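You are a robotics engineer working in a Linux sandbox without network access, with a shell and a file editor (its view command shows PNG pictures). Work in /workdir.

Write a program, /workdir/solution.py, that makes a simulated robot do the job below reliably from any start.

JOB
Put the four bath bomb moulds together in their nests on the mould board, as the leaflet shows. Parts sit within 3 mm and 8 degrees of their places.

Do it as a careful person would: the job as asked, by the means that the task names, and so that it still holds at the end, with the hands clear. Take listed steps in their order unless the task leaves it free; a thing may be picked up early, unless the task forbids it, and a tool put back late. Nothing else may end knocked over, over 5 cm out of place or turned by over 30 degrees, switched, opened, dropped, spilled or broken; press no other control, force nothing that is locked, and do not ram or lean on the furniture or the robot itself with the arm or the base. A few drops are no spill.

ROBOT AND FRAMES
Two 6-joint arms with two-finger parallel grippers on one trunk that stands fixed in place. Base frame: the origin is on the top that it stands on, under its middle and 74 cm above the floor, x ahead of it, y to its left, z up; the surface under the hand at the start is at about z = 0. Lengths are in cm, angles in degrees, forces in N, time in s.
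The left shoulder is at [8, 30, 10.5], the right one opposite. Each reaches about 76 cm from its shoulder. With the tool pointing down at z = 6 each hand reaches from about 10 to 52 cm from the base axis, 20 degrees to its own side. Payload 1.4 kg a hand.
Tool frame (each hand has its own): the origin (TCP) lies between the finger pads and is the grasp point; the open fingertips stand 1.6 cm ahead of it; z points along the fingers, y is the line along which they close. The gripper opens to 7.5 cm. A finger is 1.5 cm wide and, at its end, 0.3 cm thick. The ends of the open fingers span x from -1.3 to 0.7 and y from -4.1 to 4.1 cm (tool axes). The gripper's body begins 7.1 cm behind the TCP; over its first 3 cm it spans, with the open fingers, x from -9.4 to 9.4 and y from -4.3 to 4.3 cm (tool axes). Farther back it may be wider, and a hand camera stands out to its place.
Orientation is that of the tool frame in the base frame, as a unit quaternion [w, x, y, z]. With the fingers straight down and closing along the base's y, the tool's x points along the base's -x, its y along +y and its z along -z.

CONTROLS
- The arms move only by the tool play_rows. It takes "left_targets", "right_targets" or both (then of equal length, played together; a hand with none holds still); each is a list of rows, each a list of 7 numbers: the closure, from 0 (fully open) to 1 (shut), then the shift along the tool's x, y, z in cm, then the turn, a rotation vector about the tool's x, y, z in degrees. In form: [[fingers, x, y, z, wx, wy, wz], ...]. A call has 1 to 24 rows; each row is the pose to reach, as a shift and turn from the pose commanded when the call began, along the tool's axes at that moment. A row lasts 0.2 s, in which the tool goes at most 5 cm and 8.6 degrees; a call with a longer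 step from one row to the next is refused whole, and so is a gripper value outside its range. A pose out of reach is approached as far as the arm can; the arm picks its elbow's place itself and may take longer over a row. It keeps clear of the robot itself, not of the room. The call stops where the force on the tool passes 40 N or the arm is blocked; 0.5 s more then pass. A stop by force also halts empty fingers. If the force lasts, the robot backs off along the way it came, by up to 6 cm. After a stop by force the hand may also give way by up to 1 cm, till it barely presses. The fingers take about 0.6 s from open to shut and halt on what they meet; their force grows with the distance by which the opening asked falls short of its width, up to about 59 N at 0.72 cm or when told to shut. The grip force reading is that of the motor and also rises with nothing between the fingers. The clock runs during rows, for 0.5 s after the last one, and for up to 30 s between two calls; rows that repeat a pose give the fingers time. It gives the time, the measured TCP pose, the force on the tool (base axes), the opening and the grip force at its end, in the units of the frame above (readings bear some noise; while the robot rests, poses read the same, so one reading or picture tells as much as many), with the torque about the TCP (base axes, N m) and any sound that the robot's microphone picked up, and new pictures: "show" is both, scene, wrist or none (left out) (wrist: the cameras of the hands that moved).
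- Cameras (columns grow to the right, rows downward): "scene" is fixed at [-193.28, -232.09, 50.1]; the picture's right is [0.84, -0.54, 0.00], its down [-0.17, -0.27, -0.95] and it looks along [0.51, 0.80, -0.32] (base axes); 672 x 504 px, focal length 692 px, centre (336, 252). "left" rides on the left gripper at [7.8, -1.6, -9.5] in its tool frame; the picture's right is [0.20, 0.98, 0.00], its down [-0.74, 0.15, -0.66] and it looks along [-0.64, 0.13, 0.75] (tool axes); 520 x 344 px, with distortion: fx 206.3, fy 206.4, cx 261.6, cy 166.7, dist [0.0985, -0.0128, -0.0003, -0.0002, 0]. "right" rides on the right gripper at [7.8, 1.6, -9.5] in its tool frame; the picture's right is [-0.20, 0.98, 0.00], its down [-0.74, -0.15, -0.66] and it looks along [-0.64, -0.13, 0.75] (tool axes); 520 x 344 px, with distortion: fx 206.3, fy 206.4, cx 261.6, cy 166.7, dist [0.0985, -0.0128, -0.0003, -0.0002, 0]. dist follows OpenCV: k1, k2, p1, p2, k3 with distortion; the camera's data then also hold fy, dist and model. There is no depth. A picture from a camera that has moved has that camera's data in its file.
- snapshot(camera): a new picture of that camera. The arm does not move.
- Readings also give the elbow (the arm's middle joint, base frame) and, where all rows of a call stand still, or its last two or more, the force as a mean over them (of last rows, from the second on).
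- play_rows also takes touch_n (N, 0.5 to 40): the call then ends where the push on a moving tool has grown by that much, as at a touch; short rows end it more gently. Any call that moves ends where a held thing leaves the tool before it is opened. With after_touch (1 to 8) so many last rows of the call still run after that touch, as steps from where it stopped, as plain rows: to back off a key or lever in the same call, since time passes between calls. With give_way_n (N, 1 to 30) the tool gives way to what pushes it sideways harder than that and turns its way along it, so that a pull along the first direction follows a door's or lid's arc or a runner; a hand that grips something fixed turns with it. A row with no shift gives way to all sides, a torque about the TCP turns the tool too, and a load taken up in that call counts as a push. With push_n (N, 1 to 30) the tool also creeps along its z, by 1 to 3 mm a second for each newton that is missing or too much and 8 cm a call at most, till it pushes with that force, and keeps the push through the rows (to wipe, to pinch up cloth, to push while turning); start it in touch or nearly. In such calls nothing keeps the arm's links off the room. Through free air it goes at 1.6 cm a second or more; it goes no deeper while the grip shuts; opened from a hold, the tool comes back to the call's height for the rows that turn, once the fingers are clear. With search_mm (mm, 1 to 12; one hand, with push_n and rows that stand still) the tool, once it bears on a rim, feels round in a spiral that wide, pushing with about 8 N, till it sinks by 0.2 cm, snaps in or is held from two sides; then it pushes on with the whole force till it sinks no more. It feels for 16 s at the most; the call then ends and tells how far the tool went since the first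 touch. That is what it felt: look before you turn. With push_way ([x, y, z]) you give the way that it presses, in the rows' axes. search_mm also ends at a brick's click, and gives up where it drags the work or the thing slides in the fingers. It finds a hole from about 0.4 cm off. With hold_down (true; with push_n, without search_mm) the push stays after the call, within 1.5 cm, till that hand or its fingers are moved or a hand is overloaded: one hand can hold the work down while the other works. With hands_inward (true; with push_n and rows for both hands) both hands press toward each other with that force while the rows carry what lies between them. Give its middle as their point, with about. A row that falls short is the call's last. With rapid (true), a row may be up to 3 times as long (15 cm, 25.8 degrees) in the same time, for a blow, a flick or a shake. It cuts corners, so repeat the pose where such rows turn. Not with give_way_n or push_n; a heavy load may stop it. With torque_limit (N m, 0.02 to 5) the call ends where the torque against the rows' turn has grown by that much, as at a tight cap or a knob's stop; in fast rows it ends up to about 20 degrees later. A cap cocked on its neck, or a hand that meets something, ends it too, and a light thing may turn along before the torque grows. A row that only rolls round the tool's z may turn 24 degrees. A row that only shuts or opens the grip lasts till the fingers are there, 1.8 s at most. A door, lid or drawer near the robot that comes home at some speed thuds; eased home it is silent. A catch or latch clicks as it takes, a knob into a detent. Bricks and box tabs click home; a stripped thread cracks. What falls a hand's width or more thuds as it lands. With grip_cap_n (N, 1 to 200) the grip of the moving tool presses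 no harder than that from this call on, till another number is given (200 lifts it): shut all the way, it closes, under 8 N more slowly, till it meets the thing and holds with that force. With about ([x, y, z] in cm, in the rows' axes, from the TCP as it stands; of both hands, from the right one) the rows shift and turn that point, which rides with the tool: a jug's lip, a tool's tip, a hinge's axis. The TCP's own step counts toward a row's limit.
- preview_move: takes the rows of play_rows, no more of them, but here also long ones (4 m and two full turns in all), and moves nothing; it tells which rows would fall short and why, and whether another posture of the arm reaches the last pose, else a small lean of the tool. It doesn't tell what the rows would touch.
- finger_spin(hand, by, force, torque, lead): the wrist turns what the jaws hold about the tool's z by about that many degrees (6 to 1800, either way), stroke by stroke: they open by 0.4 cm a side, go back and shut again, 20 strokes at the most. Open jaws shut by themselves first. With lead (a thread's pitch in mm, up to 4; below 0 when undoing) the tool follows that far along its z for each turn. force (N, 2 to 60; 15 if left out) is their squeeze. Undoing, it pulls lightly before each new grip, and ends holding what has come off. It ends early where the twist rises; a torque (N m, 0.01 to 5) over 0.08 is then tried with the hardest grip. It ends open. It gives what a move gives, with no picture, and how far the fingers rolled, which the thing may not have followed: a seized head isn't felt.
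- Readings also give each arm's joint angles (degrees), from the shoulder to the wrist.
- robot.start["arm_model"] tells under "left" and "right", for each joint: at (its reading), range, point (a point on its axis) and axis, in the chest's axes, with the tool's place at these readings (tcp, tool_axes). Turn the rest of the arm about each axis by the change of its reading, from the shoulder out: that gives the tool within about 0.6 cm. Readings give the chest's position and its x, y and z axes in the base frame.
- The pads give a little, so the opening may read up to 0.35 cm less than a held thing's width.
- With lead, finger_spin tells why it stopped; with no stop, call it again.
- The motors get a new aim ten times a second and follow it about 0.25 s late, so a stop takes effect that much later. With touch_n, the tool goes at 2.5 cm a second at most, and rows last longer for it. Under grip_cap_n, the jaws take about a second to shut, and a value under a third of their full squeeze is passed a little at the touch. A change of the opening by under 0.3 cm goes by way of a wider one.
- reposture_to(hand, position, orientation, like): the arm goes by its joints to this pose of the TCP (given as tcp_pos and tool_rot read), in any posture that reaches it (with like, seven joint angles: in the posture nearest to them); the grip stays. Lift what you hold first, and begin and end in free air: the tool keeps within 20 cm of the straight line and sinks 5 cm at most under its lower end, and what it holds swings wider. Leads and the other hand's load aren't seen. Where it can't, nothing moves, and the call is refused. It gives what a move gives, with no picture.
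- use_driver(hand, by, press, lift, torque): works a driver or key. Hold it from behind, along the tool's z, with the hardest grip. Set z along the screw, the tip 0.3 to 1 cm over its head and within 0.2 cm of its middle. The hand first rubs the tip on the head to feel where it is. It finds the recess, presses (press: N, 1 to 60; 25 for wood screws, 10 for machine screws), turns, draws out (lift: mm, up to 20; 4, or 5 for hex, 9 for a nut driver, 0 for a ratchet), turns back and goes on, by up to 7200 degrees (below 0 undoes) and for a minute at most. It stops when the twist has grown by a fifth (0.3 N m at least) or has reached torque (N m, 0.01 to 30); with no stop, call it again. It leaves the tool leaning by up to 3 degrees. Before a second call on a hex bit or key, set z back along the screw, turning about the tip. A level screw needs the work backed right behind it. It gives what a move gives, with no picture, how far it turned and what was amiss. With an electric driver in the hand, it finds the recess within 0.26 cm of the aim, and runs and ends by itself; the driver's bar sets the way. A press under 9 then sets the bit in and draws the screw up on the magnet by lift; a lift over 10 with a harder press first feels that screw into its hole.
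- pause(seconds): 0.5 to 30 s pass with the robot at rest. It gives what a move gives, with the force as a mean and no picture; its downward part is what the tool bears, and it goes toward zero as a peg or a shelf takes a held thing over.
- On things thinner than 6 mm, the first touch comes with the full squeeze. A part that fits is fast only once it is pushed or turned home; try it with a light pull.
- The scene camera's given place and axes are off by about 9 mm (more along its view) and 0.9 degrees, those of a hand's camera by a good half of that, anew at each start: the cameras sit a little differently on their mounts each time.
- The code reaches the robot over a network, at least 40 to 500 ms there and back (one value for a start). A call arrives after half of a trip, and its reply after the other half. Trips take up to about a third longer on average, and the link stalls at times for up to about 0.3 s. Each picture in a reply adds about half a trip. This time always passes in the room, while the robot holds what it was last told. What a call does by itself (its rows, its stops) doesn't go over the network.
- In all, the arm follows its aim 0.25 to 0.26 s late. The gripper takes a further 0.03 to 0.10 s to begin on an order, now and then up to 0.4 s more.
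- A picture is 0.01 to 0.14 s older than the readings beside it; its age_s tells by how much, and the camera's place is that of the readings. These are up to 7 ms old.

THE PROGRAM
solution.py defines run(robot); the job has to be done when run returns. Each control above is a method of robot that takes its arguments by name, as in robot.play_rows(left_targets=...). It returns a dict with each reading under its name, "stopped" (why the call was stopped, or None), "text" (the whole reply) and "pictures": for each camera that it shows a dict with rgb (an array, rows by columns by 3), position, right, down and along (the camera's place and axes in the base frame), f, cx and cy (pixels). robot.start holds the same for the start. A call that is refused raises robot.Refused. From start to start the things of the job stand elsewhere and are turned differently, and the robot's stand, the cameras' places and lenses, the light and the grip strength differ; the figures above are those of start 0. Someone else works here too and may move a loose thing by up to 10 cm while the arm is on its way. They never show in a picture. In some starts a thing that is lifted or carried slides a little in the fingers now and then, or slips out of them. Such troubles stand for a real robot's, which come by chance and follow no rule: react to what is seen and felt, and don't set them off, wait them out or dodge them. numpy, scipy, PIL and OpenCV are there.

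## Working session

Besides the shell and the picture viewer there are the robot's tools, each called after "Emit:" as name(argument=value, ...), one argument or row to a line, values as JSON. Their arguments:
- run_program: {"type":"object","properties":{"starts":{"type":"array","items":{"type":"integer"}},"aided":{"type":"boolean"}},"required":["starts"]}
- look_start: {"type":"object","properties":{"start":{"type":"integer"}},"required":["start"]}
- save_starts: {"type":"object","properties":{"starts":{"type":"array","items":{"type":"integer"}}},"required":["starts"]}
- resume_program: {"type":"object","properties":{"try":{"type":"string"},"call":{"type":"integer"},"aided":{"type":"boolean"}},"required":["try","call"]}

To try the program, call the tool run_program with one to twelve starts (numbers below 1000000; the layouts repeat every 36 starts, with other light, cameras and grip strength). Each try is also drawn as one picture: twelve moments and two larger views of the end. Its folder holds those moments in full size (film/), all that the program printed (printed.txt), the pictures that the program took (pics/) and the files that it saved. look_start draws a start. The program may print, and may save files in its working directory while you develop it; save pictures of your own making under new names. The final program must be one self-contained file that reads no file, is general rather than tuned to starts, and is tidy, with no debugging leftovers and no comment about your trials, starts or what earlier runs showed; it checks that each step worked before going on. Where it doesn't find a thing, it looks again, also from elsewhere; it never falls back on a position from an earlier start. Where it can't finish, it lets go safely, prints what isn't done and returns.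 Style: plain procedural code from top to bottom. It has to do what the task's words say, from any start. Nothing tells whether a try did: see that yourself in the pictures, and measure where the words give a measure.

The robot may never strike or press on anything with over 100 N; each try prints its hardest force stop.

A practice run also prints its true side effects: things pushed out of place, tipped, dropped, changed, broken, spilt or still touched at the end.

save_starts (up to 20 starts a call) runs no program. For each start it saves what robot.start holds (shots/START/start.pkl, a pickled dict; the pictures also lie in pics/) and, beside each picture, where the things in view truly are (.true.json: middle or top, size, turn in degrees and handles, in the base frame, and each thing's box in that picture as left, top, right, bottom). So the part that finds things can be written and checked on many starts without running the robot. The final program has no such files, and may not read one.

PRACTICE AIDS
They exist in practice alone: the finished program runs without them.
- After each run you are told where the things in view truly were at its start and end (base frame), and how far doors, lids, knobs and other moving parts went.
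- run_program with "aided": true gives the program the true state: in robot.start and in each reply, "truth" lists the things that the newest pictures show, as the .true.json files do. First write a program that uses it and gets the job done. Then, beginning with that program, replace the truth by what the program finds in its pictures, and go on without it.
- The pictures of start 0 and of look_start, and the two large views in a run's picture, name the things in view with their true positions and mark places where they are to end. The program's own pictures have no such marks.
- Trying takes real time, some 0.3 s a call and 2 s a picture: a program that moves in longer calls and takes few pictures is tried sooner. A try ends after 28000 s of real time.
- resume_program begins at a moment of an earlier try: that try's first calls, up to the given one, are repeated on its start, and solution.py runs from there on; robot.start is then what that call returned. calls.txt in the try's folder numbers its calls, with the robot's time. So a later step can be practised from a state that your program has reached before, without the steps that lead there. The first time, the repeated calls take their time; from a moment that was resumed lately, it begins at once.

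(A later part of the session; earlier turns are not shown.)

```bash
cd /workdir; cat > tab.py <<'E'
import json,glob,pickle,sys
for s in range(36):
    T={}
    for f in glob.glob(f'shots/{s}/pics/*.true.json'):
        for t in json.load(open(f))['things']:
            T[t['name']]=t
    d=pickle.load(open(f'shots/{s}/start.pkl','rb'))
    print('---',s,'L',d['left_tcp_pos'],'R',d['right_tcp_pos'], 'scene',d['pictures']['scene']['position'])
    print('   '+'; '.join(f"{n.replace(' mould','')} {t['centre']} {t.get('yaw')}"+(f" tilt{t['tilt']}" if t.get('tilt') else '') for n,t in T.items() if 'mould' in n))
    print('   other:',[n for n in T if 'mould' not in n])
E
python3 tab.py
```

```text
--- 0 L [30.59, 29.69, 12.62] R [39.69, -29.69, 11.84] scene [-193.28 -232.09   50.1 ]
   mould board [33.4, -19.0, 0.9] -90.0; heart base [18.3, -6.9, 0.7] 63.0; heart sleeve [25.4, -59.1, 2.2] -20.0; heart plunger [37.8, -45.1, 3.1] -53.0; star base [12.2, -46.6, 0.7] -138.0; star sleeve [51.2, 14.7, 2.2] 46.0; round cup [35.4, 6.5, 2.6] 95.0; round plunger [29.4, -39.4, 3.1] -54.0; hexagon cup [50.8, -48.3, 2.2] 156.0; hexagon plunger [11.1, -2.5, 2.7] -82.0; mould leaflet [52.9, -19.0, 13.3] -90.0
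   other: ['blue hose plug', 'red hose plug', 'blue air hose', 'red air hose']
--- 1 L [30.58, 29.7, 12.58] R [18.73, -62.84, 11.79] scene [-209.46 -270.65   65.1 ]
   mould board [27.6, -28.4, 0.9] -92.0; heart base [53.6, -4.0, 0.7] 120.0; heart sleeve [14.9, -50.7, 2.2] 13.0; heart plunger [49.1, -58.3, 2.7] -25.0; star base [25.0, -68.2, 0.7] 145.0; star sleeve [29.5, 10.3, 2.2] -150.0; star plunger [9.5, -2.0, 2.7] 109.0; round cup [29.6, -11.7, 2.6] -123.0; round plunger [31.5, -44.7, 3.1] -136.0; hexagon cup [29.3, -53.0, 2.6] 150.0; hexagon plunger [39.0, -6.1, 3.1] -89.0
   other: ['blue hose plug', 'red hose plug', 'blue air hose', 'yellow hose plug']
--- 2 L [39.68, 29.69, 10.44] R [39.84, -29.67, 11.64] scene [-119.3  -215.    133.08]
   mould board [33.4, 1.0, 0.9] -90.0; heart sleeve [46.5, -29.0, 2.2] 0.0; heart plunger [17.1, -3.3, 2.7] 164.0; star sleeve [19.6, 36.1, 2.2] -99.0; star plunger [33.7, 21.2, 3.1] -33.0; round cup [29.1, 31.5, 2.6] 68.0; round plunger [31.6, -18.0, 3.1] -161.0; hexagon cup [37.0, -36.5, 2.2] -92.0; hexagon plunger [28.5, 39.8, 2.7] 18.0; mould leaflet [52.9, 1.0, 13.3] -90.0
   other: ['sleeve pan', 'plunger pan', 'red hose plug', 'blue hose plug', 'red air hose', 'bath bomb press']
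--- 3 L [38.75, 22.09, 13.17] R [39.88, -29.64, 12.18] scene [-55.88 110.12 131.93]
   mould board [28.3, 5.1, 0.9] -90.0; heart base [12.3, 47.2, 0.7] 111.0; heart sleeve [14.0, -23.8, 2.2] 69.0; heart plunger [33.3, -20.2, 3.1] -73.0; star base [12.1, -10.4, 0.7] -86.0; star sleeve [25.3, 23.9, 2.6] 133.0; round cup [45.4, 36.1, 2.2] -148.0; round plunger [22.8, -14.5, 3.1] 81.0; hexagon cup [18.3, -35.6, 2.2] 86.0; hexagon plunger [14.0, 5.1, 2.7] 105.0; mould leaflet [47.9, 6.0, 13.3] -90.0
   other: ['sleeve pan', 'plunger pan', 'red hose plug', 'blue hose plug', 'blue air hose']
--- 4 L [39.84, 29.66, 11.8] R [39.79, -29.7, 12.55] scene [-56.71 146.11  53.18]
   mould board [33.4, 16.0, 0.9] -90.0; heart base [15.8, 48.4, 0.7] -45.0; heart sleeve [22.0, -25.7, 2.2] 48.0; star sleeve [29.4, 34.3, 2.6] 125.0; star plunger [30.0, 45.3, 3.1] -137.0; round cup [50.4, 47.3, 2.2] -125.0; round plunger [49.7, -19.8, 2.7] -57.0; hexagon cup [52.7, -11.6, 2.2] 86.0; hexagon plunger [18.4, 20.7, 2.7] -111.0; mould leaflet [52.9, 16.0, 13.3] -90.0
   other: ['sleeve pan', 'plunger pan', 'red hose plug', 'blue hose plug', 'blue air hose', 'red air hose']
--- 5 L [38.86, 22.0, 11.86] R [16.02, -54.12, 12.44] scene [-113.3    93.26  123.3 ]
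   mould board [29.3, -8.8, 0.9] -85.0; heart base [31.4, 31.5, 0.7] 99.0; heart sleeve [37.6, -40.0, 2.6] -80.0; heart plunger [50.0, -39.0, 2.7] 112.0; star base [16.3, -25.7, 0.7] -61.0; star sleeve [21.8, 29.0, 2.2] -173.0; star plunger [29.2, 6.8, 3.1] 82.0; round cup [36.7, 7.7, 2.6] -164.0; round plunger [26.6, -49.0, 2.7] 71.0; hexagon cup [35.4, -50.1, 2.2] 115.0; hexagon plunger [10.5, 9.5, 2.7] 63.0
   other: ['sleeve pan', 'red hose plug', 'blue hose plug', 'blue air hose']
--- 6 L [39.88, 29.67, 12.61] R [39.6, -29.65, 11.9] scene [-38.57  87.17 145.04]
   mould board [33.4, 1.0, 0.9] -90.0; heart base [16.7, 33.8, 0.7] -111.0; heart sleeve [9.8, -14.1, 2.2] -60.0; heart plunger [16.6, -4.0, 2.7] -8.0; star base [37.9, -29.4, 1.1] 126.0; star sleeve [10.2, 16.9, 2.2] 162.0; star plunger [38.1, 17.6, 3.1] -110.0; round plunger [54.0, -26.2, 2.7] 92.0; hexagon cup [20.8, -39.4, 2.2] 7.0; hexagon plunger [18.7, 8.2, 2.7] -3.0
   other: ['sleeve pan', 'plunger pan', 'red hose plug', 'blue hose plug', 'blue air hose']
--- 7 L [24.23, 49.04, 10.79] R [39.74, -29.68, 11.74] scene [-210.41 -229.85   95.74]
   mould board [32.9, 1.9, 0.9] -93.0; heart sleeve [11.2, -12.2, 2.2] -143.0; heart plunger [37.9, -15.6, 3.1] -140.0; star sleeve [26.0, 39.2, 2.2] 4.0; round cup [38.0, 31.3, 2.6] -90.0; round plunger [13.1, 0.7, 2.7] -175.0; hexagon cup [21.8, -39.6, 2.2] -113.0
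   other: ['red air hose', 'blue air hose', 'blue hose plug', 'red hose plug', 'plunger pan', 'yellow hose plug', 'yellow air hose', 'sleeve pan', 'bath bomb press']
--- 8 L [39.81, 29.63, 10.97] R [39.71, -29.67, 11.86] scene [-52.42 126.54  85.41]
   mould board [28.5, 0.6, 0.9] -171.0; heart base [36.4, 25.0, 1.1] 99.0; heart sleeve [49.1, -28.7, 2.2] 101.0; heart plunger [16.5, -25.4, 2.7] -86.0; star base [35.6, -29.2, 1.1] 144.0; star sleeve [17.6, 29.5, 2.2] -163.0; star plunger [34.0, 39.9, 2.7] -95.0; round cup [50.3, 33.6, 2.2] 71.0; round plunger [18.1, -14.6, 2.7] 32.0; hexagon cup [32.9, -42.6, 2.2] -131.0; hexagon plunger [26.1, 27.6, 3.1] 5.0
   other: ['sleeve pan', 'plunger pan', 'red hose plug', 'blue hose plug', 'blue air hose']
--- 9 L [39.78, 29.65, 11.29] R [39.5, -29.68, 12.17] scene [-203.7  -241.37   81.1 ]
   mould board [33.4, 1.0, 0.9] -90.0; heart base [15.0, 31.8, 0.7] -109.0; heart sleeve [26.7, -29.4, 2.6] -50.0; heart plunger [12.3, -11.5, 2.7] 15.0; star base [35.2, -22.9, 1.1] -33.0; star sleeve [51.7, 29.8, 2.2] 8.0; star plunger [31.6, 40.0, 2.7] -145.0; round plunger [16.0, -3.3, 2.7] 117.0; hexagon cup [31.7, -41.4, 2.2] -5.0; hexagon plunger [35.7, 28.2, 3.1] 56.0; mould leaflet [52.9, 1.0, 13.3] -90.0
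   other: ['sleeve pan', 'plunger pan', 'red hose plug', 'blue hose plug', 'red air hose']
--- 10 L [30.65, 29.7, 12.11] R [18.74, -62.87, 12.16] scene [-58.91  76.95 151.62]
   mould board [33.4, -29.0, 0.9] -90.0; heart base [16.1, 1.4, 0.7] -4.0; heart sleeve [49.8, -56.7, 2.2] 121.0; heart plunger [32.6, -46.6, 3.1] -86.0; star base [9.0, -51.3, 0.7] -33.0; star sleeve [18.9, -7.0, 2.2] 71.0; star plunger [57.5, -2.4, 2.7] -124.0; round cup [27.2, 11.2, 2.2] -1.0; round plunger [34.6, -59.5, 3.1] 0.0; hexagon cup [16.8, -42.7, 2.2] -83.0; hexagon plunger [10.0, -18.3, 2.7] -102.0
   other: ['blue hose plug', 'red hose plug', 'blue air hose', 'yellow hose plug']
--- 11 L [39.81, 29.66, 11.69] R [39.78, -29.63, 12.15] scene [-101.89  127.6    74.81]
   mould board [32.6, -0.9, 0.9] -90.0; heart base [27.2, 41.5, 0.7] -156.0; heart sleeve [15.1, -16.3, 2.2] 1.0; heart plunger [35.9, -23.2, 3.1] -25.0; star sleeve [47.4, 28.2, 2.2] -176.0; star plunger [15.0, 12.6, 2.7] 60.0; round plunger [13.5, -0.5, 2.7] -113.0; hexagon cup [21.0, -37.1, 2.2] 153.0; hexagon plunger [27.0, 21.6, 3.1] -66.0; mould leaflet [52.9, 1.0, 13.3] -90.0
   other: ['sleeve pan', 'plunger pan', 'red hose plug', 'blue hose plug', 'blue air hose']
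--- 12 L [39.69, 29.62, 10.97] R [39.7, -29.68, 11.85] scene [-185.43 -218.3    50.26]
   mould board [33.4, 1.0, 0.9] -90.0; heart sleeve [48.6, -33.3, 2.2] -88.0; heart plunger [36.7, -14.9, 3.1] 52.0; star base [28.3, -23.8, 1.1] 137.0; star sleeve [28.8, 40.8, 2.2] 140.0; star plunger [17.0, -2.2, 2.7] 154.0; round cup [17.2, 31.1, 2.2] 35.0; round plunger [20.5, -41.1, 2.7] -87.0; hexagon cup [11.9, -13.8, 2.2] -68.0; mould leaflet [52.9, 1.0, 13.3] -90.0
   other: ['sleeve pan', 'plunger pan', 'red hose plug', 'blue hose plug', 'bath bomb pan', 'divider pan']
--- 13 L [39.72, 29.66, 10.62] R [39.84, -29.62, 11.65] scene [-43.59  95.63 142.  ]
   mould board [33.4, 11.0, 0.9] -90.0; heart base [15.5, 32.3, 0.7] -168.0; heart sleeve [14.9, -16.7, 2.2] -83.0; heart plunger [17.9, 3.6, 2.7] -84.0; star base [37.1, -13.6, 1.1] -161.0; star plunger [39.5, 29.9, 3.1] 0.0; round cup [50.2, 37.4, 2.2] -138.0; round plunger [30.1, -12.8, 3.1] 78.0; hexagon cup [53.2, -15.9, 2.2] -17.0; hexagon plunger [17.1, 13.1, 2.7] 134.0; mould leaflet [52.9, 11.0, 13.3] -90.0
   other: ['sleeve pan', 'plunger pan', 'red hose plug', 'blue hose plug', 'blue air hose']
--- 14 L [38.87, 22.05, 14.8] R [39.5, -29.76, 11.96] scene [-69.87 111.31  85.54]
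   mould board [18.4, -8.7, 0.9] -84.0; heart sleeve [35.2, -8.0, 2.2] -63.0; heart plunger [20.0, -27.4, 2.7] 111.0; star base [34.7, -26.5, 1.1] -161.0; star sleeve [16.2, 6.9, 2.2] 21.0; star plunger [50.4, 19.2, 2.7] -174.0; round cup [38.0, 21.3, 2.6] -90.0; round plunger [34.5, -36.2, 3.1] -44.0; hexagon cup [40.1, -50.2, 2.2] 67.0; mould leaflet [52.9, -9.0, 13.3] -90.0
   other: ['plunger pan', 'sleeve pan', 'red hose plug', 'blue hose plug', 'blue air hose']
--- 15 L [38.57, 22.08, 13.57] R [19.82, -62.51, 11.69] scene [-212.28 -234.93  103.47]
   mould board [32.1, -7.3, 0.9] -93.0; heart sleeve [18.4, -43.4, 2.2] -178.0; heart plunger [25.1, -28.8, 3.1] 80.0; star base [27.7, -50.0, 0.7] 51.0; star sleeve [17.7, -3.2, 2.2] 10.0; star plunger [49.3, 17.7, 2.7] 135.0; round cup [16.8, 10.7, 2.2] 64.0; hexagon cup [50.4, -40.7, 2.2] -27.0; mould leaflet [52.9, -9.2, 13.3] -90.0
   other: ['sleeve pan', 'red hose plug', 'blue hose plug', 'blue air hose', 'red air hose', 'plunger pan']
--- 16 L [30.61, 29.64, 12.21] R [18.77, -62.92, 11.71] scene [-201.36 -233.93   52.75]
   mould board [28.1, -30.0, 0.9] -86.0; heart base [10.8, 0.7, 0.7] 177.0; heart sleeve [26.5, -45.6, 2.6] 135.0; heart plunger [41.3, -67.9, 2.7] -48.0; star base [14.1, -47.6, 0.7] -30.0; star sleeve [24.6, 11.0, 2.2] 158.0; star plunger [18.5, -11.5, 2.7] 165.0; round cup [48.9, 4.9, 2.2] 165.0; round plunger [50.9, -55.7, 2.7] -95.0; hexagon cup [36.7, -55.3, 2.6] 21.0; hexagon plunger [37.7, -5.4, 3.1] 3.0
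   other: ['blue hose plug', 'red hose plug', 'blue air hose', 'yellow hose plug']
--- 17 L [30.45, 29.81, 13.66] R [18.97, -62.79, 11.68] scene [-196.   -229.96   48.95]
   mould board [32.7, -19.3, 0.9] -88.0; heart base [51.5, 8.0, 0.7] -64.0; heart sleeve [30.6, -49.9, 2.6] -98.0; heart plunger [38.3, -48.1, 3.1] -30.0; star base [15.5, -59.2, 0.7] 107.0; star plunger [15.4, -9.4, 2.7] 22.0; round cup [27.8, -2.8, 2.6] -26.0; round plunger [17.2, -38.3, 2.7] 146.0; hexagon cup [42.8, -58.7, 2.2] -130.0; hexagon plunger [30.0, 20.4, 2.7] -137.0
   other: ['blue hose plug', 'red hose plug', 'blue air hose', 'red air hose']
--- 18 L [39.84, 29.65, 10.72] R [39.75, -29.63, 11.83] scene [-200.63 -206.6    46.99]
   mould board [32.9, -0.6, 0.9] -93.0; heart sleeve [46.9, -32.4, 2.2] 58.0; heart plunger [16.9, 1.2, 2.7] -141.0; star base [26.2, -19.4, 1.1] 26.0; star sleeve [38.3, 31.0, 2.6] 105.0; round cup [49.2, 30.6, 2.2] 38.0; round plunger [12.9, -13.0, 2.7] 104.0; hexagon cup [26.8, -38.8, 2.2] -90.0; hexagon plunger [28.6, 23.6, 3.1] -95.0; mould leaflet [53.4, 1.8, 13.3] -90.0
   other: ['sleeve pan', 'plunger pan', 'red hose plug', 'blue hose plug', 'bath bomb pan', 'divider pan']
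--- 19 L [39.79, 29.68, 11.07] R [39.69, -29.66, 11.94] scene [-130.86 -240.02  150.15]
   mould board [19.5, 6.0, 0.9] 169.0; heart base [51.3, 35.2, 0.7] -62.0; heart sleeve [24.6, -35.3, 2.2] 78.0; heart plunger [37.8, -4.3, 2.7] -32.0; star sleeve [36.1, 33.4, 2.6] 145.0; star plunger [28.2, 46.9, 2.7] 1.0; round cup [38.4, 22.2, 2.6] -67.0; round plunger [27.8, -15.8, 3.1] -78.0; hexagon cup [11.1, -11.4, 2.2] -33.0; hexagon plunger [38.0, 12.2, 2.7] 14.0; mould leaflet [52.9, 6.0, 13.3] -90.0
   other: ['sleeve pan', 'plunger pan', 'red hose plug', 'bath bomb press']
--- 20 L [30.62, 29.65, 11.67] R [39.73, -29.66, 11.76] scene [-180.22 -264.94  108.64]
   mould board [33.4, -19.0, 0.9] -90.0; heart sleeve [17.8, -51.1, 2.2] 127.0; heart plunger [16.3, -25.8, 2.7] 5.0; star base [34.0, -63.4, 0.7] -167.0; star sleeve [22.7, 19.4, 2.2] -117.0; star plunger [33.0, 17.9, 2.7] -34.0; round cup [14.6, -2.8, 2.2] 107.0; round plunger [45.2, -55.0, 2.7] 4.0; hexagon cup [29.1, -44.0, 2.6] 120.0; hexagon plunger [48.3, 9.1, 2.7] -160.0; mould leaflet [52.9, -19.0, 13.3] -90.0
   other: ['blue hose plug', 'red hose plug', 'blue air hose', 'red air hose']
--- 21 L [30.56, 29.66, 12.67] R [18.6, -62.91, 11.64] scene [-84.71  92.86 117.96]
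   mould board [33.4, -19.0, 0.9] -90.0; heart base [12.3, -1.6, 0.7] -29.0; heart sleeve [11.7, -52.3, 2.2] 159.0; heart plunger [19.6, -13.2, 2.7] 164.0; star base [37.2, -61.9, 0.7] -138.0; star sleeve [27.6, 19.6, 2.2] -115.0; star plunger [30.7, 10.1, 3.1] 138.0; round cup [34.6, -2.5, 2.6] 13.0; hexagon cup [38.0, -49.3, 2.6] -75.0; hexagon plunger [25.1, 1.7, 3.1] -94.0
   other: ['blue hose plug', 'red hose plug', 'blue air hose', 'red air hose']
--- 22 L [30.53, 29.66, 13.33] R [39.77, -29.69, 11.79] scene [-32.38  69.01 155.25]
   mould board [33.4, -19.0, 0.9] -90.0; heart sleeve [18.9, -36.6, 2.2] -6.0; heart plunger [54.3, -45.4, 2.7] 97.0; star base [33.6, -36.4, 1.1] 101.0; star sleeve [10.2, -5.1, 2.2] 53.0; star plunger [36.2, 3.6, 3.1] -82.0; round cup [51.3, 9.3, 2.2] 78.0; round plunger [14.7, -21.5, 2.7] -117.0; hexagon cup [13.4, -51.3, 2.2] -24.0; hexagon plunger [26.3, 6.9, 3.1] -129.0; mould leaflet [52.9, -19.0, 13.3] -90.0
   other: ['blue hose plug', 'red hose plug', 'blue air hose', 'red air hose']
--- 23 L [39.73, 29.68, 10.33] R [41.66, -29.54, 13.05] scene [-53.87  96.93 147.  ]
   mould board [33.4, 11.0, 0.9] -90.0; heart base [33.8, 28.6, 1.1] -23.0; heart sleeve [26.0, -28.7, 2.2] -45.0; heart plunger [26.7, -12.3, 3.1] -20.0; star base [17.3, -21.6, 0.7] 139.0; star sleeve [50.6, 43.5, 2.2] -114.0; star plunger [18.5, 44.7, 2.7] 110.0; round cup [38.0, 41.3, 2.6] -90.0; round plunger [15.7, 9.6, 2.7] 31.0; hexagon cup [35.2, -19.8, 2.6] -173.0; mould leaflet [52.9, 11.0, 13.3] -90.0
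   other: ['sleeve pan', 'plunger pan', 'red hose plug', 'blue hose plug', 'blue air hose']
--- 24 L [30.66, 29.7, 11.77] R [39.74, -29.68, 11.81] scene [-82.69  97.23 119.76]
   mould board [33.4, -19.0, 0.9] -90.0; heart base [15.7, -6.8, 0.7] -72.0; heart sleeve [11.5, -51.0, 2.2] 125.0; heart plunger [27.3, -34.3, 3.1] 155.0; star base [32.8, -48.2, 1.1] -15.0; star sleeve [27.6, 21.0, 2.2] -58.0; star plunger [35.5, 1.2, 3.1] 133.0; round cup [25.5, 6.5, 2.6] -84.0; round plunger [53.0, -47.9, 2.7] -124.0; hexagon plunger [18.4, -22.9, 2.7] -106.0; mould leaflet [52.9, -19.0, 13.3] -90.0
   other: ['blue hose plug', 'red hose plug', 'blue air hose', 'red air hose']
--- 25 L [39.82, 29.62, 11.0] R [39.66, -29.66, 11.88] scene [-51.68 103.23 140.98]
   mould board [33.4, 11.0, 0.9] -90.0; heart base [14.9, 13.8, 0.7] 128.0; heart sleeve [27.7, -10.7, 2.6] -79.0; heart plunger [50.4, -24.4, 2.7] -83.0; star base [15.8, -0.2, 0.7] -40.0; star sleeve [14.7, 32.5, 2.2] -87.0; star plunger [38.1, 27.6, 3.1] -110.0; round cup [53.3, 38.4, 2.2] -107.0; round plunger [18.9, -8.6, 2.7] -123.0; hexagon cup [17.9, -30.1, 2.2] -93.0; hexagon plunger [18.8, 45.2, 2.7] -87.0; mould leaflet [52.9, 11.0, 13.3] -90.0
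   other: ['sleeve pan', 'plunger pan', 'red hose plug', 'blue hose plug']
--- 26 L [30.54, 29.71, 12.34] R [39.69, -29.66, 11.89] scene [ -93.73 -239.69  149.44]
   mould board [32.6, -29.4, 0.9] -90.0; heart base [47.3, 1.3, 0.7] -128.0; heart sleeve [12.5, -43.0, 2.2] 42.0; heart plunger [52.4, -57.2, 2.7] 37.0; star base [37.5, -60.4, 1.1] 174.0; star sleeve [28.6, 10.2, 2.2] -2.0; star plunger [10.9, 1.0, 2.7] 9.0; round cup [8.6, -14.0, 2.2] -135.0; round plunger [17.9, -56.2, 2.7] -139.0; hexagon cup [21.9, -69.2, 2.2] -175.0; hexagon plunger [34.5, -10.7, 3.1] -91.0; mould leaflet [52.9, -29.0, 13.3] -90.0
   other: ['blue hose plug', 'red hose plug', 'blue air hose']
--- 27 L [39.53, 29.69, 11.43] R [39.63, -29.71, 12.0] scene [-124.49  125.99   57.74]
   mould board [33.4, 1.0, 0.9] -90.0; heart base [29.8, 21.5, 1.1] -34.0; heart sleeve [25.3, -38.4, 2.2] 75.0; heart plunger [51.9, -26.1, 2.7] 68.0; star sleeve [7.4, 14.6, 2.2] -178.0; star plunger [18.5, 40.0, 2.7] 11.0; round cup [38.0, 31.3, 2.6] -90.0; round plunger [44.7, -40.3, 2.7] -91.0; hexagon cup [38.0, -29.3, 2.6] -75.0; hexagon plunger [15.6, -1.5, 2.7] -57.0
   other: ['sleeve pan', 'plunger pan', 'red hose plug', 'blue hose plug', 'blue air hose']
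--- 28 L [39.86, 29.68, 10.78] R [39.66, -29.71, 11.89] scene [-123.99 -209.46  136.79]
   mould board [31.7, 3.2, 0.9] -91.0; heart sleeve [28.1, -27.8, 2.6] -79.0; heart plunger [37.8, -15.1, 3.1] -141.0; star base [41.7, -38.9, 0.7] -119.0; star sleeve [26.9, 31.3, 2.6] -65.0; star plunger [13.5, 6.0, 2.7] 179.0; round cup [38.0, 31.3, 2.6] -90.0; round plunger [18.3, -39.4, 2.7] -175.0; hexagon plunger [13.9, 19.4, 2.7] 60.0; mould leaflet [53.2, -0.4, 13.3] -89.0
   other: ['sleeve pan', 'plunger pan', 'red hose plug', 'blue hose plug', 'red air hose', 'bath bomb press']
--- 29 L [30.6, 29.69, 12.02] R [39.54, -29.72, 11.98] scene [-124.56 -276.49   63.85]
   mould board [32.3, -30.2, 0.9] -86.0; heart sleeve [20.7, -69.1, 2.2] 92.0; heart plunger [6.8, -47.1, 2.7] -99.0; star sleeve [56.8, 1.7, 2.2] 37.0; star plunger [37.5, 2.6, 3.1] -27.0; round cup [27.8, -7.6, 2.6] -121.0; round plunger [15.7, -44.0, 2.7] 115.0; hexagon cup [45.4, -63.5, 2.2] -40.0; mould leaflet [52.9, -29.0, 13.3] -90.0
   other: ['blue hose plug', 'red hose plug', 'blue air hose', 'yellow hose plug', 'red air hose']
--- 30 L [39.71, 29.66, 12.4] R [39.83, -29.69, 12.71] scene [-159.89 -236.03   71.94]
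   mould board [33.4, -4.0, 0.9] -90.0; heart sleeve [25.5, -32.3, 2.6] -103.0; heart plunger [37.4, -19.5, 3.1] 110.0; star base [52.1, -35.2, 0.7] -137.0; star sleeve [38.4, 21.3, 2.6] 173.0; star plunger [26.8, 14.1, 3.1] 55.0; round cup [51.0, 26.6, 2.2] -168.0; round plunger [14.8, -7.8, 2.7] 112.0; hexagon cup [31.0, -43.4, 2.2] 84.0; hexagon plunger [12.5, 9.0, 2.7] 25.0
   other: ['red hose plug', 'plunger pan', 'sleeve pan', 'blue hose plug', 'blue air hose']
--- 31 L [30.82, 29.6, 11.24] R [39.76, -29.69, 11.77] scene [-175.42 -249.28   69.41]
   mould board [27.8, -30.5, 0.9] 2.0; heart sleeve [13.7, -50.8, 2.2] -179.0; heart plunger [49.8, -57.4, 2.7] 178.0; star base [21.0, -72.2, 0.7] 9.0; star sleeve [17.7, 5.1, 2.2] 87.0; star plunger [47.2, 5.4, 2.7] 121.0; round cup [37.7, -2.7, 2.6] 79.0; round plunger [27.9, -54.7, 3.1] 23.0; hexagon cup [38.0, -59.3, 2.6] -75.0; hexagon plunger [11.8, -9.1, 2.7] -22.0; mould leaflet [52.9, -29.0, 13.3] -90.0
   other: ['blue hose plug', 'red hose plug', 'blue air hose', 'red air hose']
--- 32 L [39.8, 29.67, 10.98] R [39.71, -29.71, 11.79] scene [-60.22 104.03 144.98]
   mould board [33.4, 11.0, 0.9] -90.0; heart base [35.7, 27.2, 1.1] -59.0; heart sleeve [48.7, -16.8, 2.2] 79.0; heart plunger [37.7, -9.5, 3.1] -140.0; star base [13.3, -12.5, 0.7] 2.0; star sleeve [28.1, 33.3, 2.6] -7.0; star plunger [16.1, 13.1, 2.7] 71.0; round cup [15.6, 29.2, 2.2] -111.0; round plunger [16.8, 3.7, 2.7] 151.0; hexagon cup [27.0, -17.6, 2.6] -10.0; hexagon plunger [24.9, 51.4, 2.7] 66.0; mould leaflet [52.9, 11.0, 13.3] -90.0
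   other: ['sleeve pan', 'plunger pan', 'red hose plug', 'blue hose plug']
--- 33 L [39.72, 29.68, 11.04] R [39.6, -29.68, 11.95] scene [-110.6   106.13  130.08]
   mould board [33.4, 11.0, 0.9] -90.0; heart base [35.8, 28.1, 1.1] 69.0; heart sleeve [18.4, 11.2, 2.2] -151.0; star base [41.7, -27.5, 0.7] 103.0; star sleeve [39.1, 37.5, 2.6] 6.0; star plunger [14.4, 2.3, 2.7] 179.0; round cup [28.4, 50.7, 2.2] -174.0; round plunger [26.8, -5.7, 3.1] -90.0; hexagon cup [15.9, -20.4, 2.2] 90.0; mould leaflet [52.9, 11.0, 13.3] -90.0
   other: ['sleeve pan', 'plunger pan', 'red hose plug', 'blue hose plug', 'blue air hose', 'red air hose']
--- 34 L [39.71, 29.68, 10.97] R [39.71, -29.71, 11.8] scene [-204.07 -277.89   83.34]
   mould board [32.5, -39.7, 0.9] -91.0; heart sleeve [10.9, -49.2, 2.2] -139.0; heart plunger [20.0, -79.5, 2.7] -123.0; star base [15.0, -67.3, 0.7] 158.0; round cup [31.4, -20.2, 2.6] -146.0; round plunger [34.4, -61.5, 3.1] -7.0; hexagon cup [36.2, -81.9, 2.2] -149.0; hexagon plunger [16.4, -7.6, 2.7] 138.0; mould leaflet [52.9, -39.0, 13.3] -90.0
   other: ['yellow hose plug', 'bath bomb press', 'red hose plug', 'blue hose plug', 'black hose plug', 'yellow air hose']
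--- 35 L [39.7, 29.69, 11.17] R [39.53, -29.74, 12.03] scene [-29.58  85.8  146.3 ]
   mould board [33.4, 11.0, 0.9] -90.0; heart base [18.1, 12.3, 0.7] 129.0; heart sleeve [29.8, -11.7, 2.6] -95.0; heart plunger [34.2, -30.4, 2.7] 76.0; star base [50.3, -15.4, 0.7] -117.0; star sleeve [28.3, 32.2, 2.6] 151.0; star plunger [38.1, 27.6, 3.1] -110.0; round cup [49.8, 36.9, 2.2] 92.0; round plunger [13.0, -17.9, 2.7] -62.0; hexagon cup [38.0, -19.3, 2.6] -75.0; mould leaflet [52.9, 11.0, 13.3] -90.0
   other: ['sleeve pan', 'plunger pan', 'red hose plug', 'blue hose plug', 'blue air hose']
```

```bash
cd /workdir; mkdir -p tmp; cat > mont.py <<'E'
import pickle,cv2,numpy as np
def load(s): return pickle.load(open(f'shots/{s}/start.pkl','rb'))
ims=[]
for s in [3,6,10,13,22,23]:
    ims.append(load(s)['pictures']['scene']['rgb'])
M=np.vstack([np.hstack(ims[i:i+3]) for i in (0,3)])
cv2.imwrite('tmp/m1.png',M[...,::-1])
ims=[]
for s in [2,3,4,6,9,13]:
    for c in ('left','right'):
        ims.append(load(s)['pictures'][c]['rgb'][::-1,::-1])
M=np.vstack([np.hstack(ims[i:i+4]) for i in (0,4,8)])
cv2.imwrite('tmp/m2.png',M[...,::-1])
E
python3 mont.py
```

```text
(no output)
```

View /workdir/tmp/m1.png

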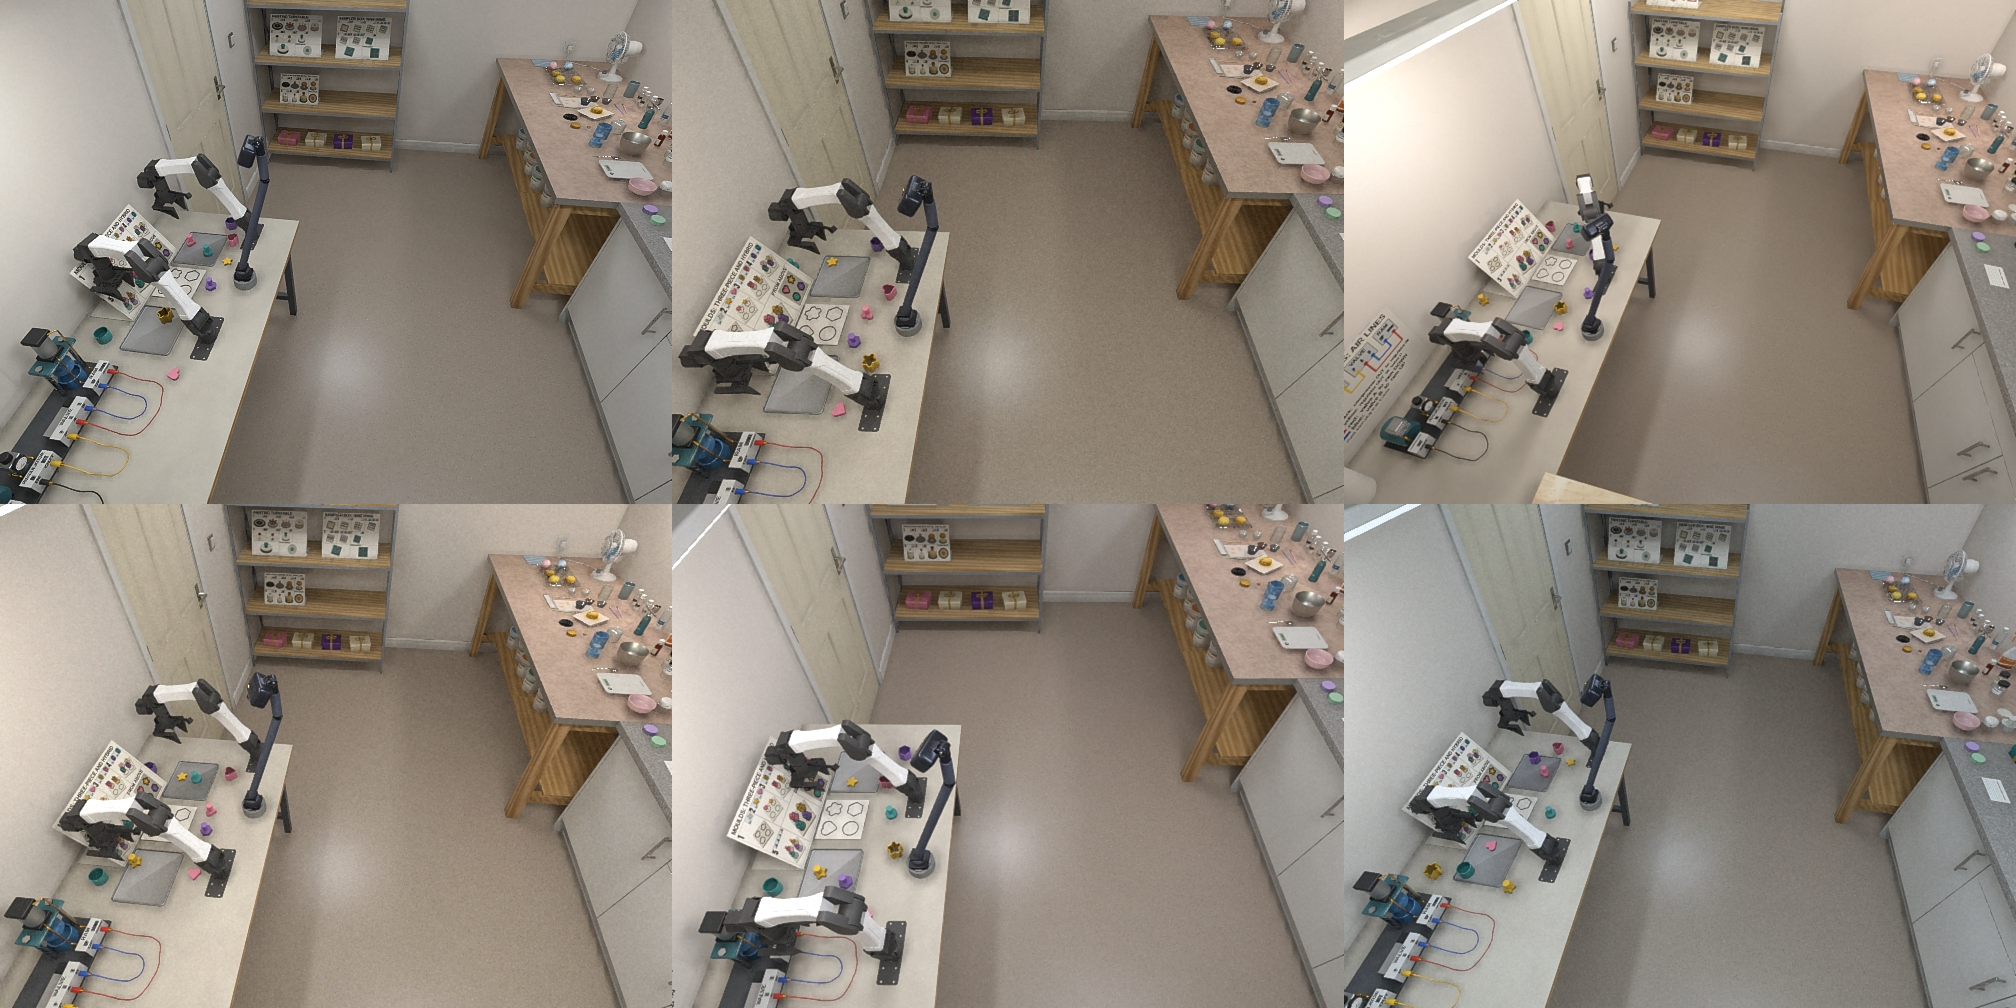

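View /workdir/tmp/m2.png

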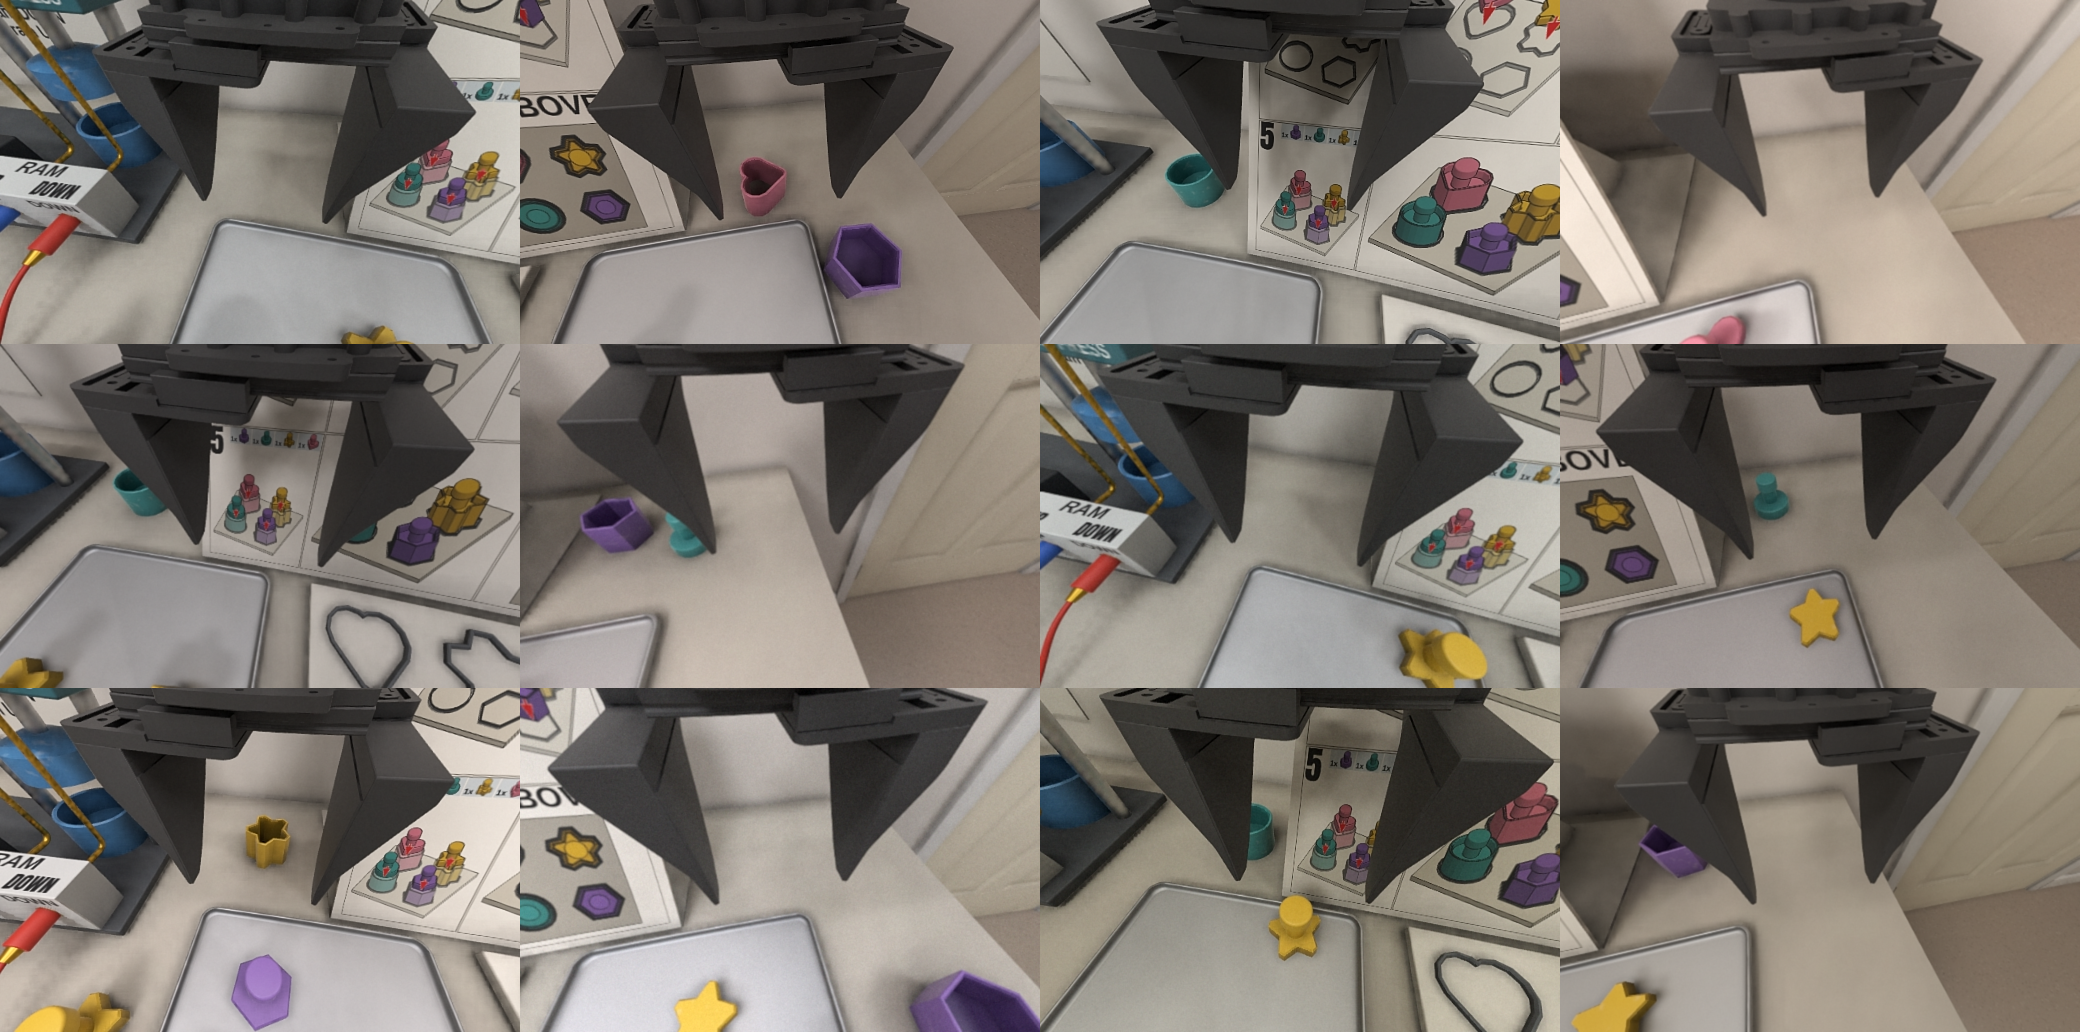

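```bash
cd /workdir; cat > kin.py <<'E'
import numpy as np, pickle
from scipy.spatial.transform import Rotation as Ro
def rot(v): return Ro.from_rotvec(v).as_matrix()
def qmat(q): return Ro.from_quat([q[1],q[2],q[3],q[0]]).as_matrix()
def matq(R):
    q=Ro.from_matrix(R).as_quat(); return [float(q[3]),float(q[0]),float(q[1]),float(q[2])]
J=[0,1,3,4,5,6]
def model(start,h):
    m=start['arm_model'][h]; c=np.array(start['chest position'])
    return dict(at=np.array(m['at'])[J],rng=np.array(m['range'])[J],pt=np.array(m['point'])[J]+c,ax=np.array(m['axis'])[J]/np.linalg.norm(np.array(m['axis'])[J],axis=1)[:,None],tcp=np.array(m['tcp'])+c,R=Ro.from_matrix(np.array(m['tool_axes']).T).as_matrix())
def fk(m,q,jac=False):
    R=np.eye(3);t=np.zeros(3);P=[];A=[]
    for i in range(6):
        P.append(R@m['pt'][i]+t);A.append(R@m['ax'][i])
        r=rot(m['ax'][i]*np.radians(q[i]-m['at'][i]))
        t=t+R@(m['pt'][i]-r@m['pt'][i]);R=R@r
    p=R@m['tcp']+t
    if jac: return p,R@m['R'],np.array(P),np.array(A)
    return p,R@m['R']
def ik(m,p,R,q0,it=40):
    q=np.array(q0,float)
    for k in range(it):
        pp,RR,P,A=fk(m,q,True)
        e=np.r_[p-pp,20*Ro.from_matrix(R@RR.T).as_rotvec()]
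        if np.linalg.norm(e)<1e-3: break
        Jm=np.vstack([np.cross(A,pp-P).T,20*A.T])
        dq=np.degrees(Jm.T@np.linalg.solve(Jm@Jm.T+0.5*np.eye(6),e))
        dq*=min(1,20/np.abs(dq).max())
        q=np.clip(q+dq,m['rng'][:,0],m['rng'][:,1])
    return q,np.linalg.norm(e)
DOWN=np.diag([-1.,1,-1])
def tool(yaw,pitch=0,lean_dir=None):
    # pitch>0: fingers lean outward along lean_dir
    if lean_dir is None: lean_dir=yaw
    a=np.radians(lean_dir)
    return rot(np.radians(pitch)*np.array([np.sin(a),-np.cos(a),0]))@rot([0,0,np.radians(yaw)])@DOWN
E
python3 - <<'E'
from kin import *
np.set_printoptions(precision=2,suppress=True,linewidth=150)
s=pickle.load(open('shots/0/start.pkl','rb'))
for h in('left','right'):
    m=model(s,h)
    p,R,P,A=fk(m,[0,0,90,90,90,0],True);print(p,R,P,A,sep='\n')
m=model(s,'right')
print('min pitch needed')
for z in (2,6,10,14,18,22,26,30):
    row=[]
    for r in (5,10,15,20,25,30,35,40,44,48,52,56,60,64):
        ok=[pi for pi in range(-45,91,5) if ik(m,np.array([6+r,-30,z]),tool(0,pi),[0,20,80,60,90,0])[1]<0.05]
        row.append(f"{r}:{ok[0]}..{ok[-1]}" if ok else f"{r}:-")
    print(z,' '.join(row))
E
```

```text
[28.12 30.   18.86]
[[-1.  0.  0.]
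 [ 0.  1. -0.]
 [-0. -0. -1.]]
[[ 6.02 30.    6.4 ]
 [ 8.02 30.   10.49]
 [ 8.02 30.   36.89]
 [32.51 30.   42.9 ]
 [36.47 30.   35.49]
 [32.52 30.   31.97]]
[[ 0.  0. -1.]
 [ 0.  1.  0.]
 [ 0.  1.  0.]
 [ 0.  1.  0.]
 [ 1. -0.  0.]
 [-0.  0.  1.]]
[ 28.11 -30.    18.86]
[[-1. -0. -0.]
 [-0.  1. -0.]
 [ 0. -0. -1.]]
[[  6.02 -30.     6.4 ]
 [  8.02 -29.99  10.49]
 [  8.02 -29.99  36.9 ]
 [ 32.52 -30.    42.89]
 [ 36.47 -30.    35.49]
 [ 32.52 -30.    31.96]]
[[ 0.  0.  1.]
 [-0.  1.  0.]
 [-0.  1. -0.]
 [-0.  1. -0.]
 [-1. -0.  0.]
 [-0. -0. -1.]]
min pitch needed
2 5:-45..25 10:-45..40 15:-45..50 20:-45..55 25:-35..60 30:-25..65 35:-20..75 40:-10..80 44:-5..85 48:5..85 52:15..90 56:25..90 60:35..90 64:40..90
6 5:-45..35 10:-45..45 15:-45..55 20:-35..65 25:-25..65 30:-20..70 35:-15..85 40:-5..85 44:0..90 48:10..90 52:20..90 56:25..90 60:35..90 64:45..90
10 5:-25..40 10:-30..50 15:-25..60 20:-25..70 25:-20..75 30:-10..80 35:-5..90 40:0..90 44:5..90 48:15..90 52:20..90 56:30..90 60:40..90 64:50..90
14 5:25..50 10:-5..55 15:-10..65 20:-10..75 25:-10..85 30:-5..90 35:0..90 40:5..90 44:10..90 48:20..90 52:25..90 56:35..90 60:45..90 64:50..90
18 5:40..55 10:15..65 15:5..70 20:5..80 25:5..90 30:5..90 35:10..90 40:15..90 44:20..90 48:25..90 52:35..90 56:40..90 60:50..90 64:55..90
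22 5:50..65 10:30..70 15:20..80 20:15..90 25:15..90 30:15..90 35:15..90 40:20..90 44:25..90 48:30..90 52:40..90 56:45..90 60:55..90 64:60..90
26 5:55..75 10:40..80 15:30..85 20:25..90 25:25..90 30:25..90 35:25..90 40:30..90 44:30..90 48:40..90 52:45..90 56:50..90 60:60..90 64:65..90
30 5:60..85 10:50..90 15:40..90 20:35..90 25:30..90 30:30..90 35:30..90 40:35..90 44:40..90 48:45..90 52:50..90 56:60..90 60:65..90 64:75..90
```

```bash
cd /workdir; cat > e1.py <<'E'
def run(robot):
    np.set_printoptions(precision=2,suppress=True,linewidth=150)
    for p,yaw,pi in [((30,-30,22),0,25),((36,-25,27),15,45),((42,-19,30),0,55),((45,-28,30),0,55),((45,-10,30),0,55),((40,-19,20),0,35),((40,-10,20),0,35),((36,-19,13),0,10),((30,-19,20),0,15)]:
        try:
            r=robot.reposture_to(hand='right',position=list(p),orientation=matq(tool(yaw,pi)))
            print(p,yaw,pi,matq(tool(yaw,pi)));print(r['text'])
            s=robot.snapshot(camera='right')
            print(s['text'], s.keys())
        except robot.Refused as e: print('refused',e)
E
cat kin.py e1.py > solution.py
```

```text
(no output)
```

Emit:
run_program(
  starts=[0],
  aided=true,
)

```text
start 0: the program ran to its end; ended at 15 s after 18 calls; force stops 0; side effects: none; picture: runs/004_start0/film.png
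truly, at the start (base frame, cm): mould board middle [33.4, -19.0, 0.9], turned -90.0 degrees; heart mould base middle [18.3, -6.9, 0.7], turned 63.0 degrees; heart mould sleeve middle [25.4, -59.1, 2.2], turned -20.0 degrees; heart mould plunger middle [37.8, -45.1, 3.1], turned -53.0 degrees; star mould base middle [12.2, -46.6, 0.7], turned -138.0 degrees; star mould sleeve middle [51.2, 14.7, 2.2], turned 46.0 degrees; round mould cup middle [35.4, 6.5, 2.6], turned 95.0 degrees; round mould plunger middle [29.4, -39.4, 3.1], turned -54.0 degrees; hexagon mould cup middle [50.8, -48.3, 2.2], turned 156.0 degrees; hexagon mould plunger middle [11.1, -2.5, 2.7], turned -82.0 degrees; blue hose plug middle [37.2, 31.5, 4.5], turned -90.0 degrees; red hose plug middle [37.2, 26.0, 4.5], turned -90.0 degrees; blue air hose middle [27.6, 35.5, 1.5]; blue hose plug middle [37.2, 39.5, 4.5], turned -90.0 degrees; red air hose middle [24.1, 35.0, 1.1]; mould leaflet middle [52.9, -19.0, 13.3], turned -90.0 degrees
truly, at the end (base frame, cm): mould board middle [33.4, -19.0, 0.9], turned -90.0 degrees; heart mould base middle [18.3, -6.9, 0.7], turned 63.0 degrees; heart mould sleeve middle [25.4, -59.1, 2.2], turned -20.0 degrees; heart mould plunger middle [37.8, -45.1, 3.1], turned -53.0 degrees; star mould base middle [12.2, -46.6, 0.7], turned -138.0 degrees; star mould sleeve middle [51.2, 14.7, 2.2], turned 46.0 degrees; star mould plunger middle [32.6, -3.7, 3.1], turned 159.0 degrees; round mould cup middle [35.4, 6.5, 2.6], turned 95.0 degrees; round mould plunger middle [29.4, -39.4, 3.1], turned -54.0 degrees; hexagon mould cup middle [50.8, -48.3, 2.2], turned 156.0 degrees; hexagon mould plunger middle [11.1, -2.5, 2.7], turned -82.0 degrees; blue hose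 plug middle [37.2, 31.5, 4.5], turned -90.0 degrees; red hose plug middle [37.2, 26.0, 4.5], turned -90.0 degrees; blue air hose middle [27.6, 35.5, 1.5]; blue hose plug middle [37.2, 39.5, 4.5], turned -90.0 degrees; red air hose middle [24.1, 35.0, 1.1]
ctures'])
(40, -10, 20) 0 35 [0.3007057995042731, 0.0, 0.9537169507482269, 0.0]
time: 11.2
left_tcp_pos: [30.6, 29.68, 12.63]
left_tool_rot: [-0.009, 0.001, 1.0, -0.003]
left_contact_force: [0.0, 0.3, -0.4]
left_moment: [-0.01, 0.0, -0.02]
left_grip_width: 7.49
left_grasp_force: 0.0
left_joint angles: [0.4, 4.7, 0.0, 99.6, 76.7, 89.7, 0.4]
left_elbow: [10.2, 30.01, 36.8]
right_tcp_pos: [39.95, -10.02, 19.96]
right_tool_rot: [0.301, -0.001, 0.954, 0.002]
right_contact_force: [-1.7, -0.5, -1.7]
right_moment: [0.02, 0.01, 0.03]
right_grip_width: 7.49
right_grasp_force: 0.0
right_joint angles: [35.4, 9.0, 0.0, 81.2, 59.8, 109.2, 30.1]
right_elbow: [10.98, -26.4, 36.61]
chest position: [0.02, 0.0, 10.49]
chest axes: [[1.0, 0.0, 0.0], [0.0, 1.0, 0.0], [0.0, 0.0, 1.0]]
taken dict_keys(['stopped', 'text', 'taken', 'truth', 'pictures'])
(36, -19, 13) 0 10 [0.08715574274765815, 0.0, 0.9961946980917454, 0.0]
time: 12.7
left_tcp_pos: [30.6, 29.63, 12.62]
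left_tool_rot: [-0.009, 0.001, 1.0, -0.003]
left_contact_force: [-0.3, 0.4, -1.1]
left_moment: [0.06, 0.04, -0.02]
left_grip_width: 7.49
left_grasp_force: 0.1
left_joint angles: [0.6, 4.8, 0.0, 99.5, 76.7, 89.7, 0.4]
left_elbow: [10.2, 30.01, 36.8]
right_tcp_pos: [36.18, -19.03, 13.1]
right_tool_rot: [0.091, 0.003, 0.996, -0.001]
right_contact_force: [-0.2, 0.0, -1.0]
right_moment: [-0.02, -0.04, -0.01]
right_grip_width: 7.49
right_grasp_force: 0.0
right_joint angles: [19.2, 10.7, 0.0, 90.6, 68.9, 93.6, 19.2]
right_elbow: [12.52, -27.69, 36.39]
chest position: [0.02, 0.0, 10.49]
chest axes: [[1.0, 0.0, 0.0], [0.0, 1.0, 0.0], [0.0, 0.0, 1.0]]
taken dict_keys(['stopped', 'text', 'taken', 'truth', 'pictures'])
(30, -19, 20) 0 15 [0.13052619222005157, 0.0, 0.9914448613738104, 0.0]
time: 14.3
left_tcp_pos: [30.6, 29.67, 12.63]
left_tool_rot: [-0.009, 0.001, 1.0, -0.003]
left_contact_force: [-0.1, 0.2, 0.2]
left_moment: [0.02, 0.02, -0.04]
left_grip_width: 7.49
left_grasp_force: 0.0
left_joint angles: [0.5, 4.7, 0.0, 99.6, 76.7, 89.7, 0.4]
left_elbow: [10.2, 30.01, 36.8]
right_tcp_pos: [29.98, -19.01, 20.09]
right_tool_rot: [0.133, 0.001, 0.991, 0.005]
right_contact_force: [0.1, 0.0, 0.3]
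right_moment: [0.04, 0.02, 0.01]
right_grip_width: 7.49
right_grasp_force: 0.1
right_joint angles: [24.4, -3.7, 0.0, 89.8, 79.6, 95.8, 23.8]
right_elbow: [6.31, -29.9, 36.81]
chest position: [0.02, 0.0, 10.49]
chest axes: [[1.0, 0.0, 0.0], [0.0, 1.0, 0.0], [0.0, 0.0, 1.0]]
taken dict_keys(['stopped', 'text', 'taken', 'truth', 'pictures'])
```

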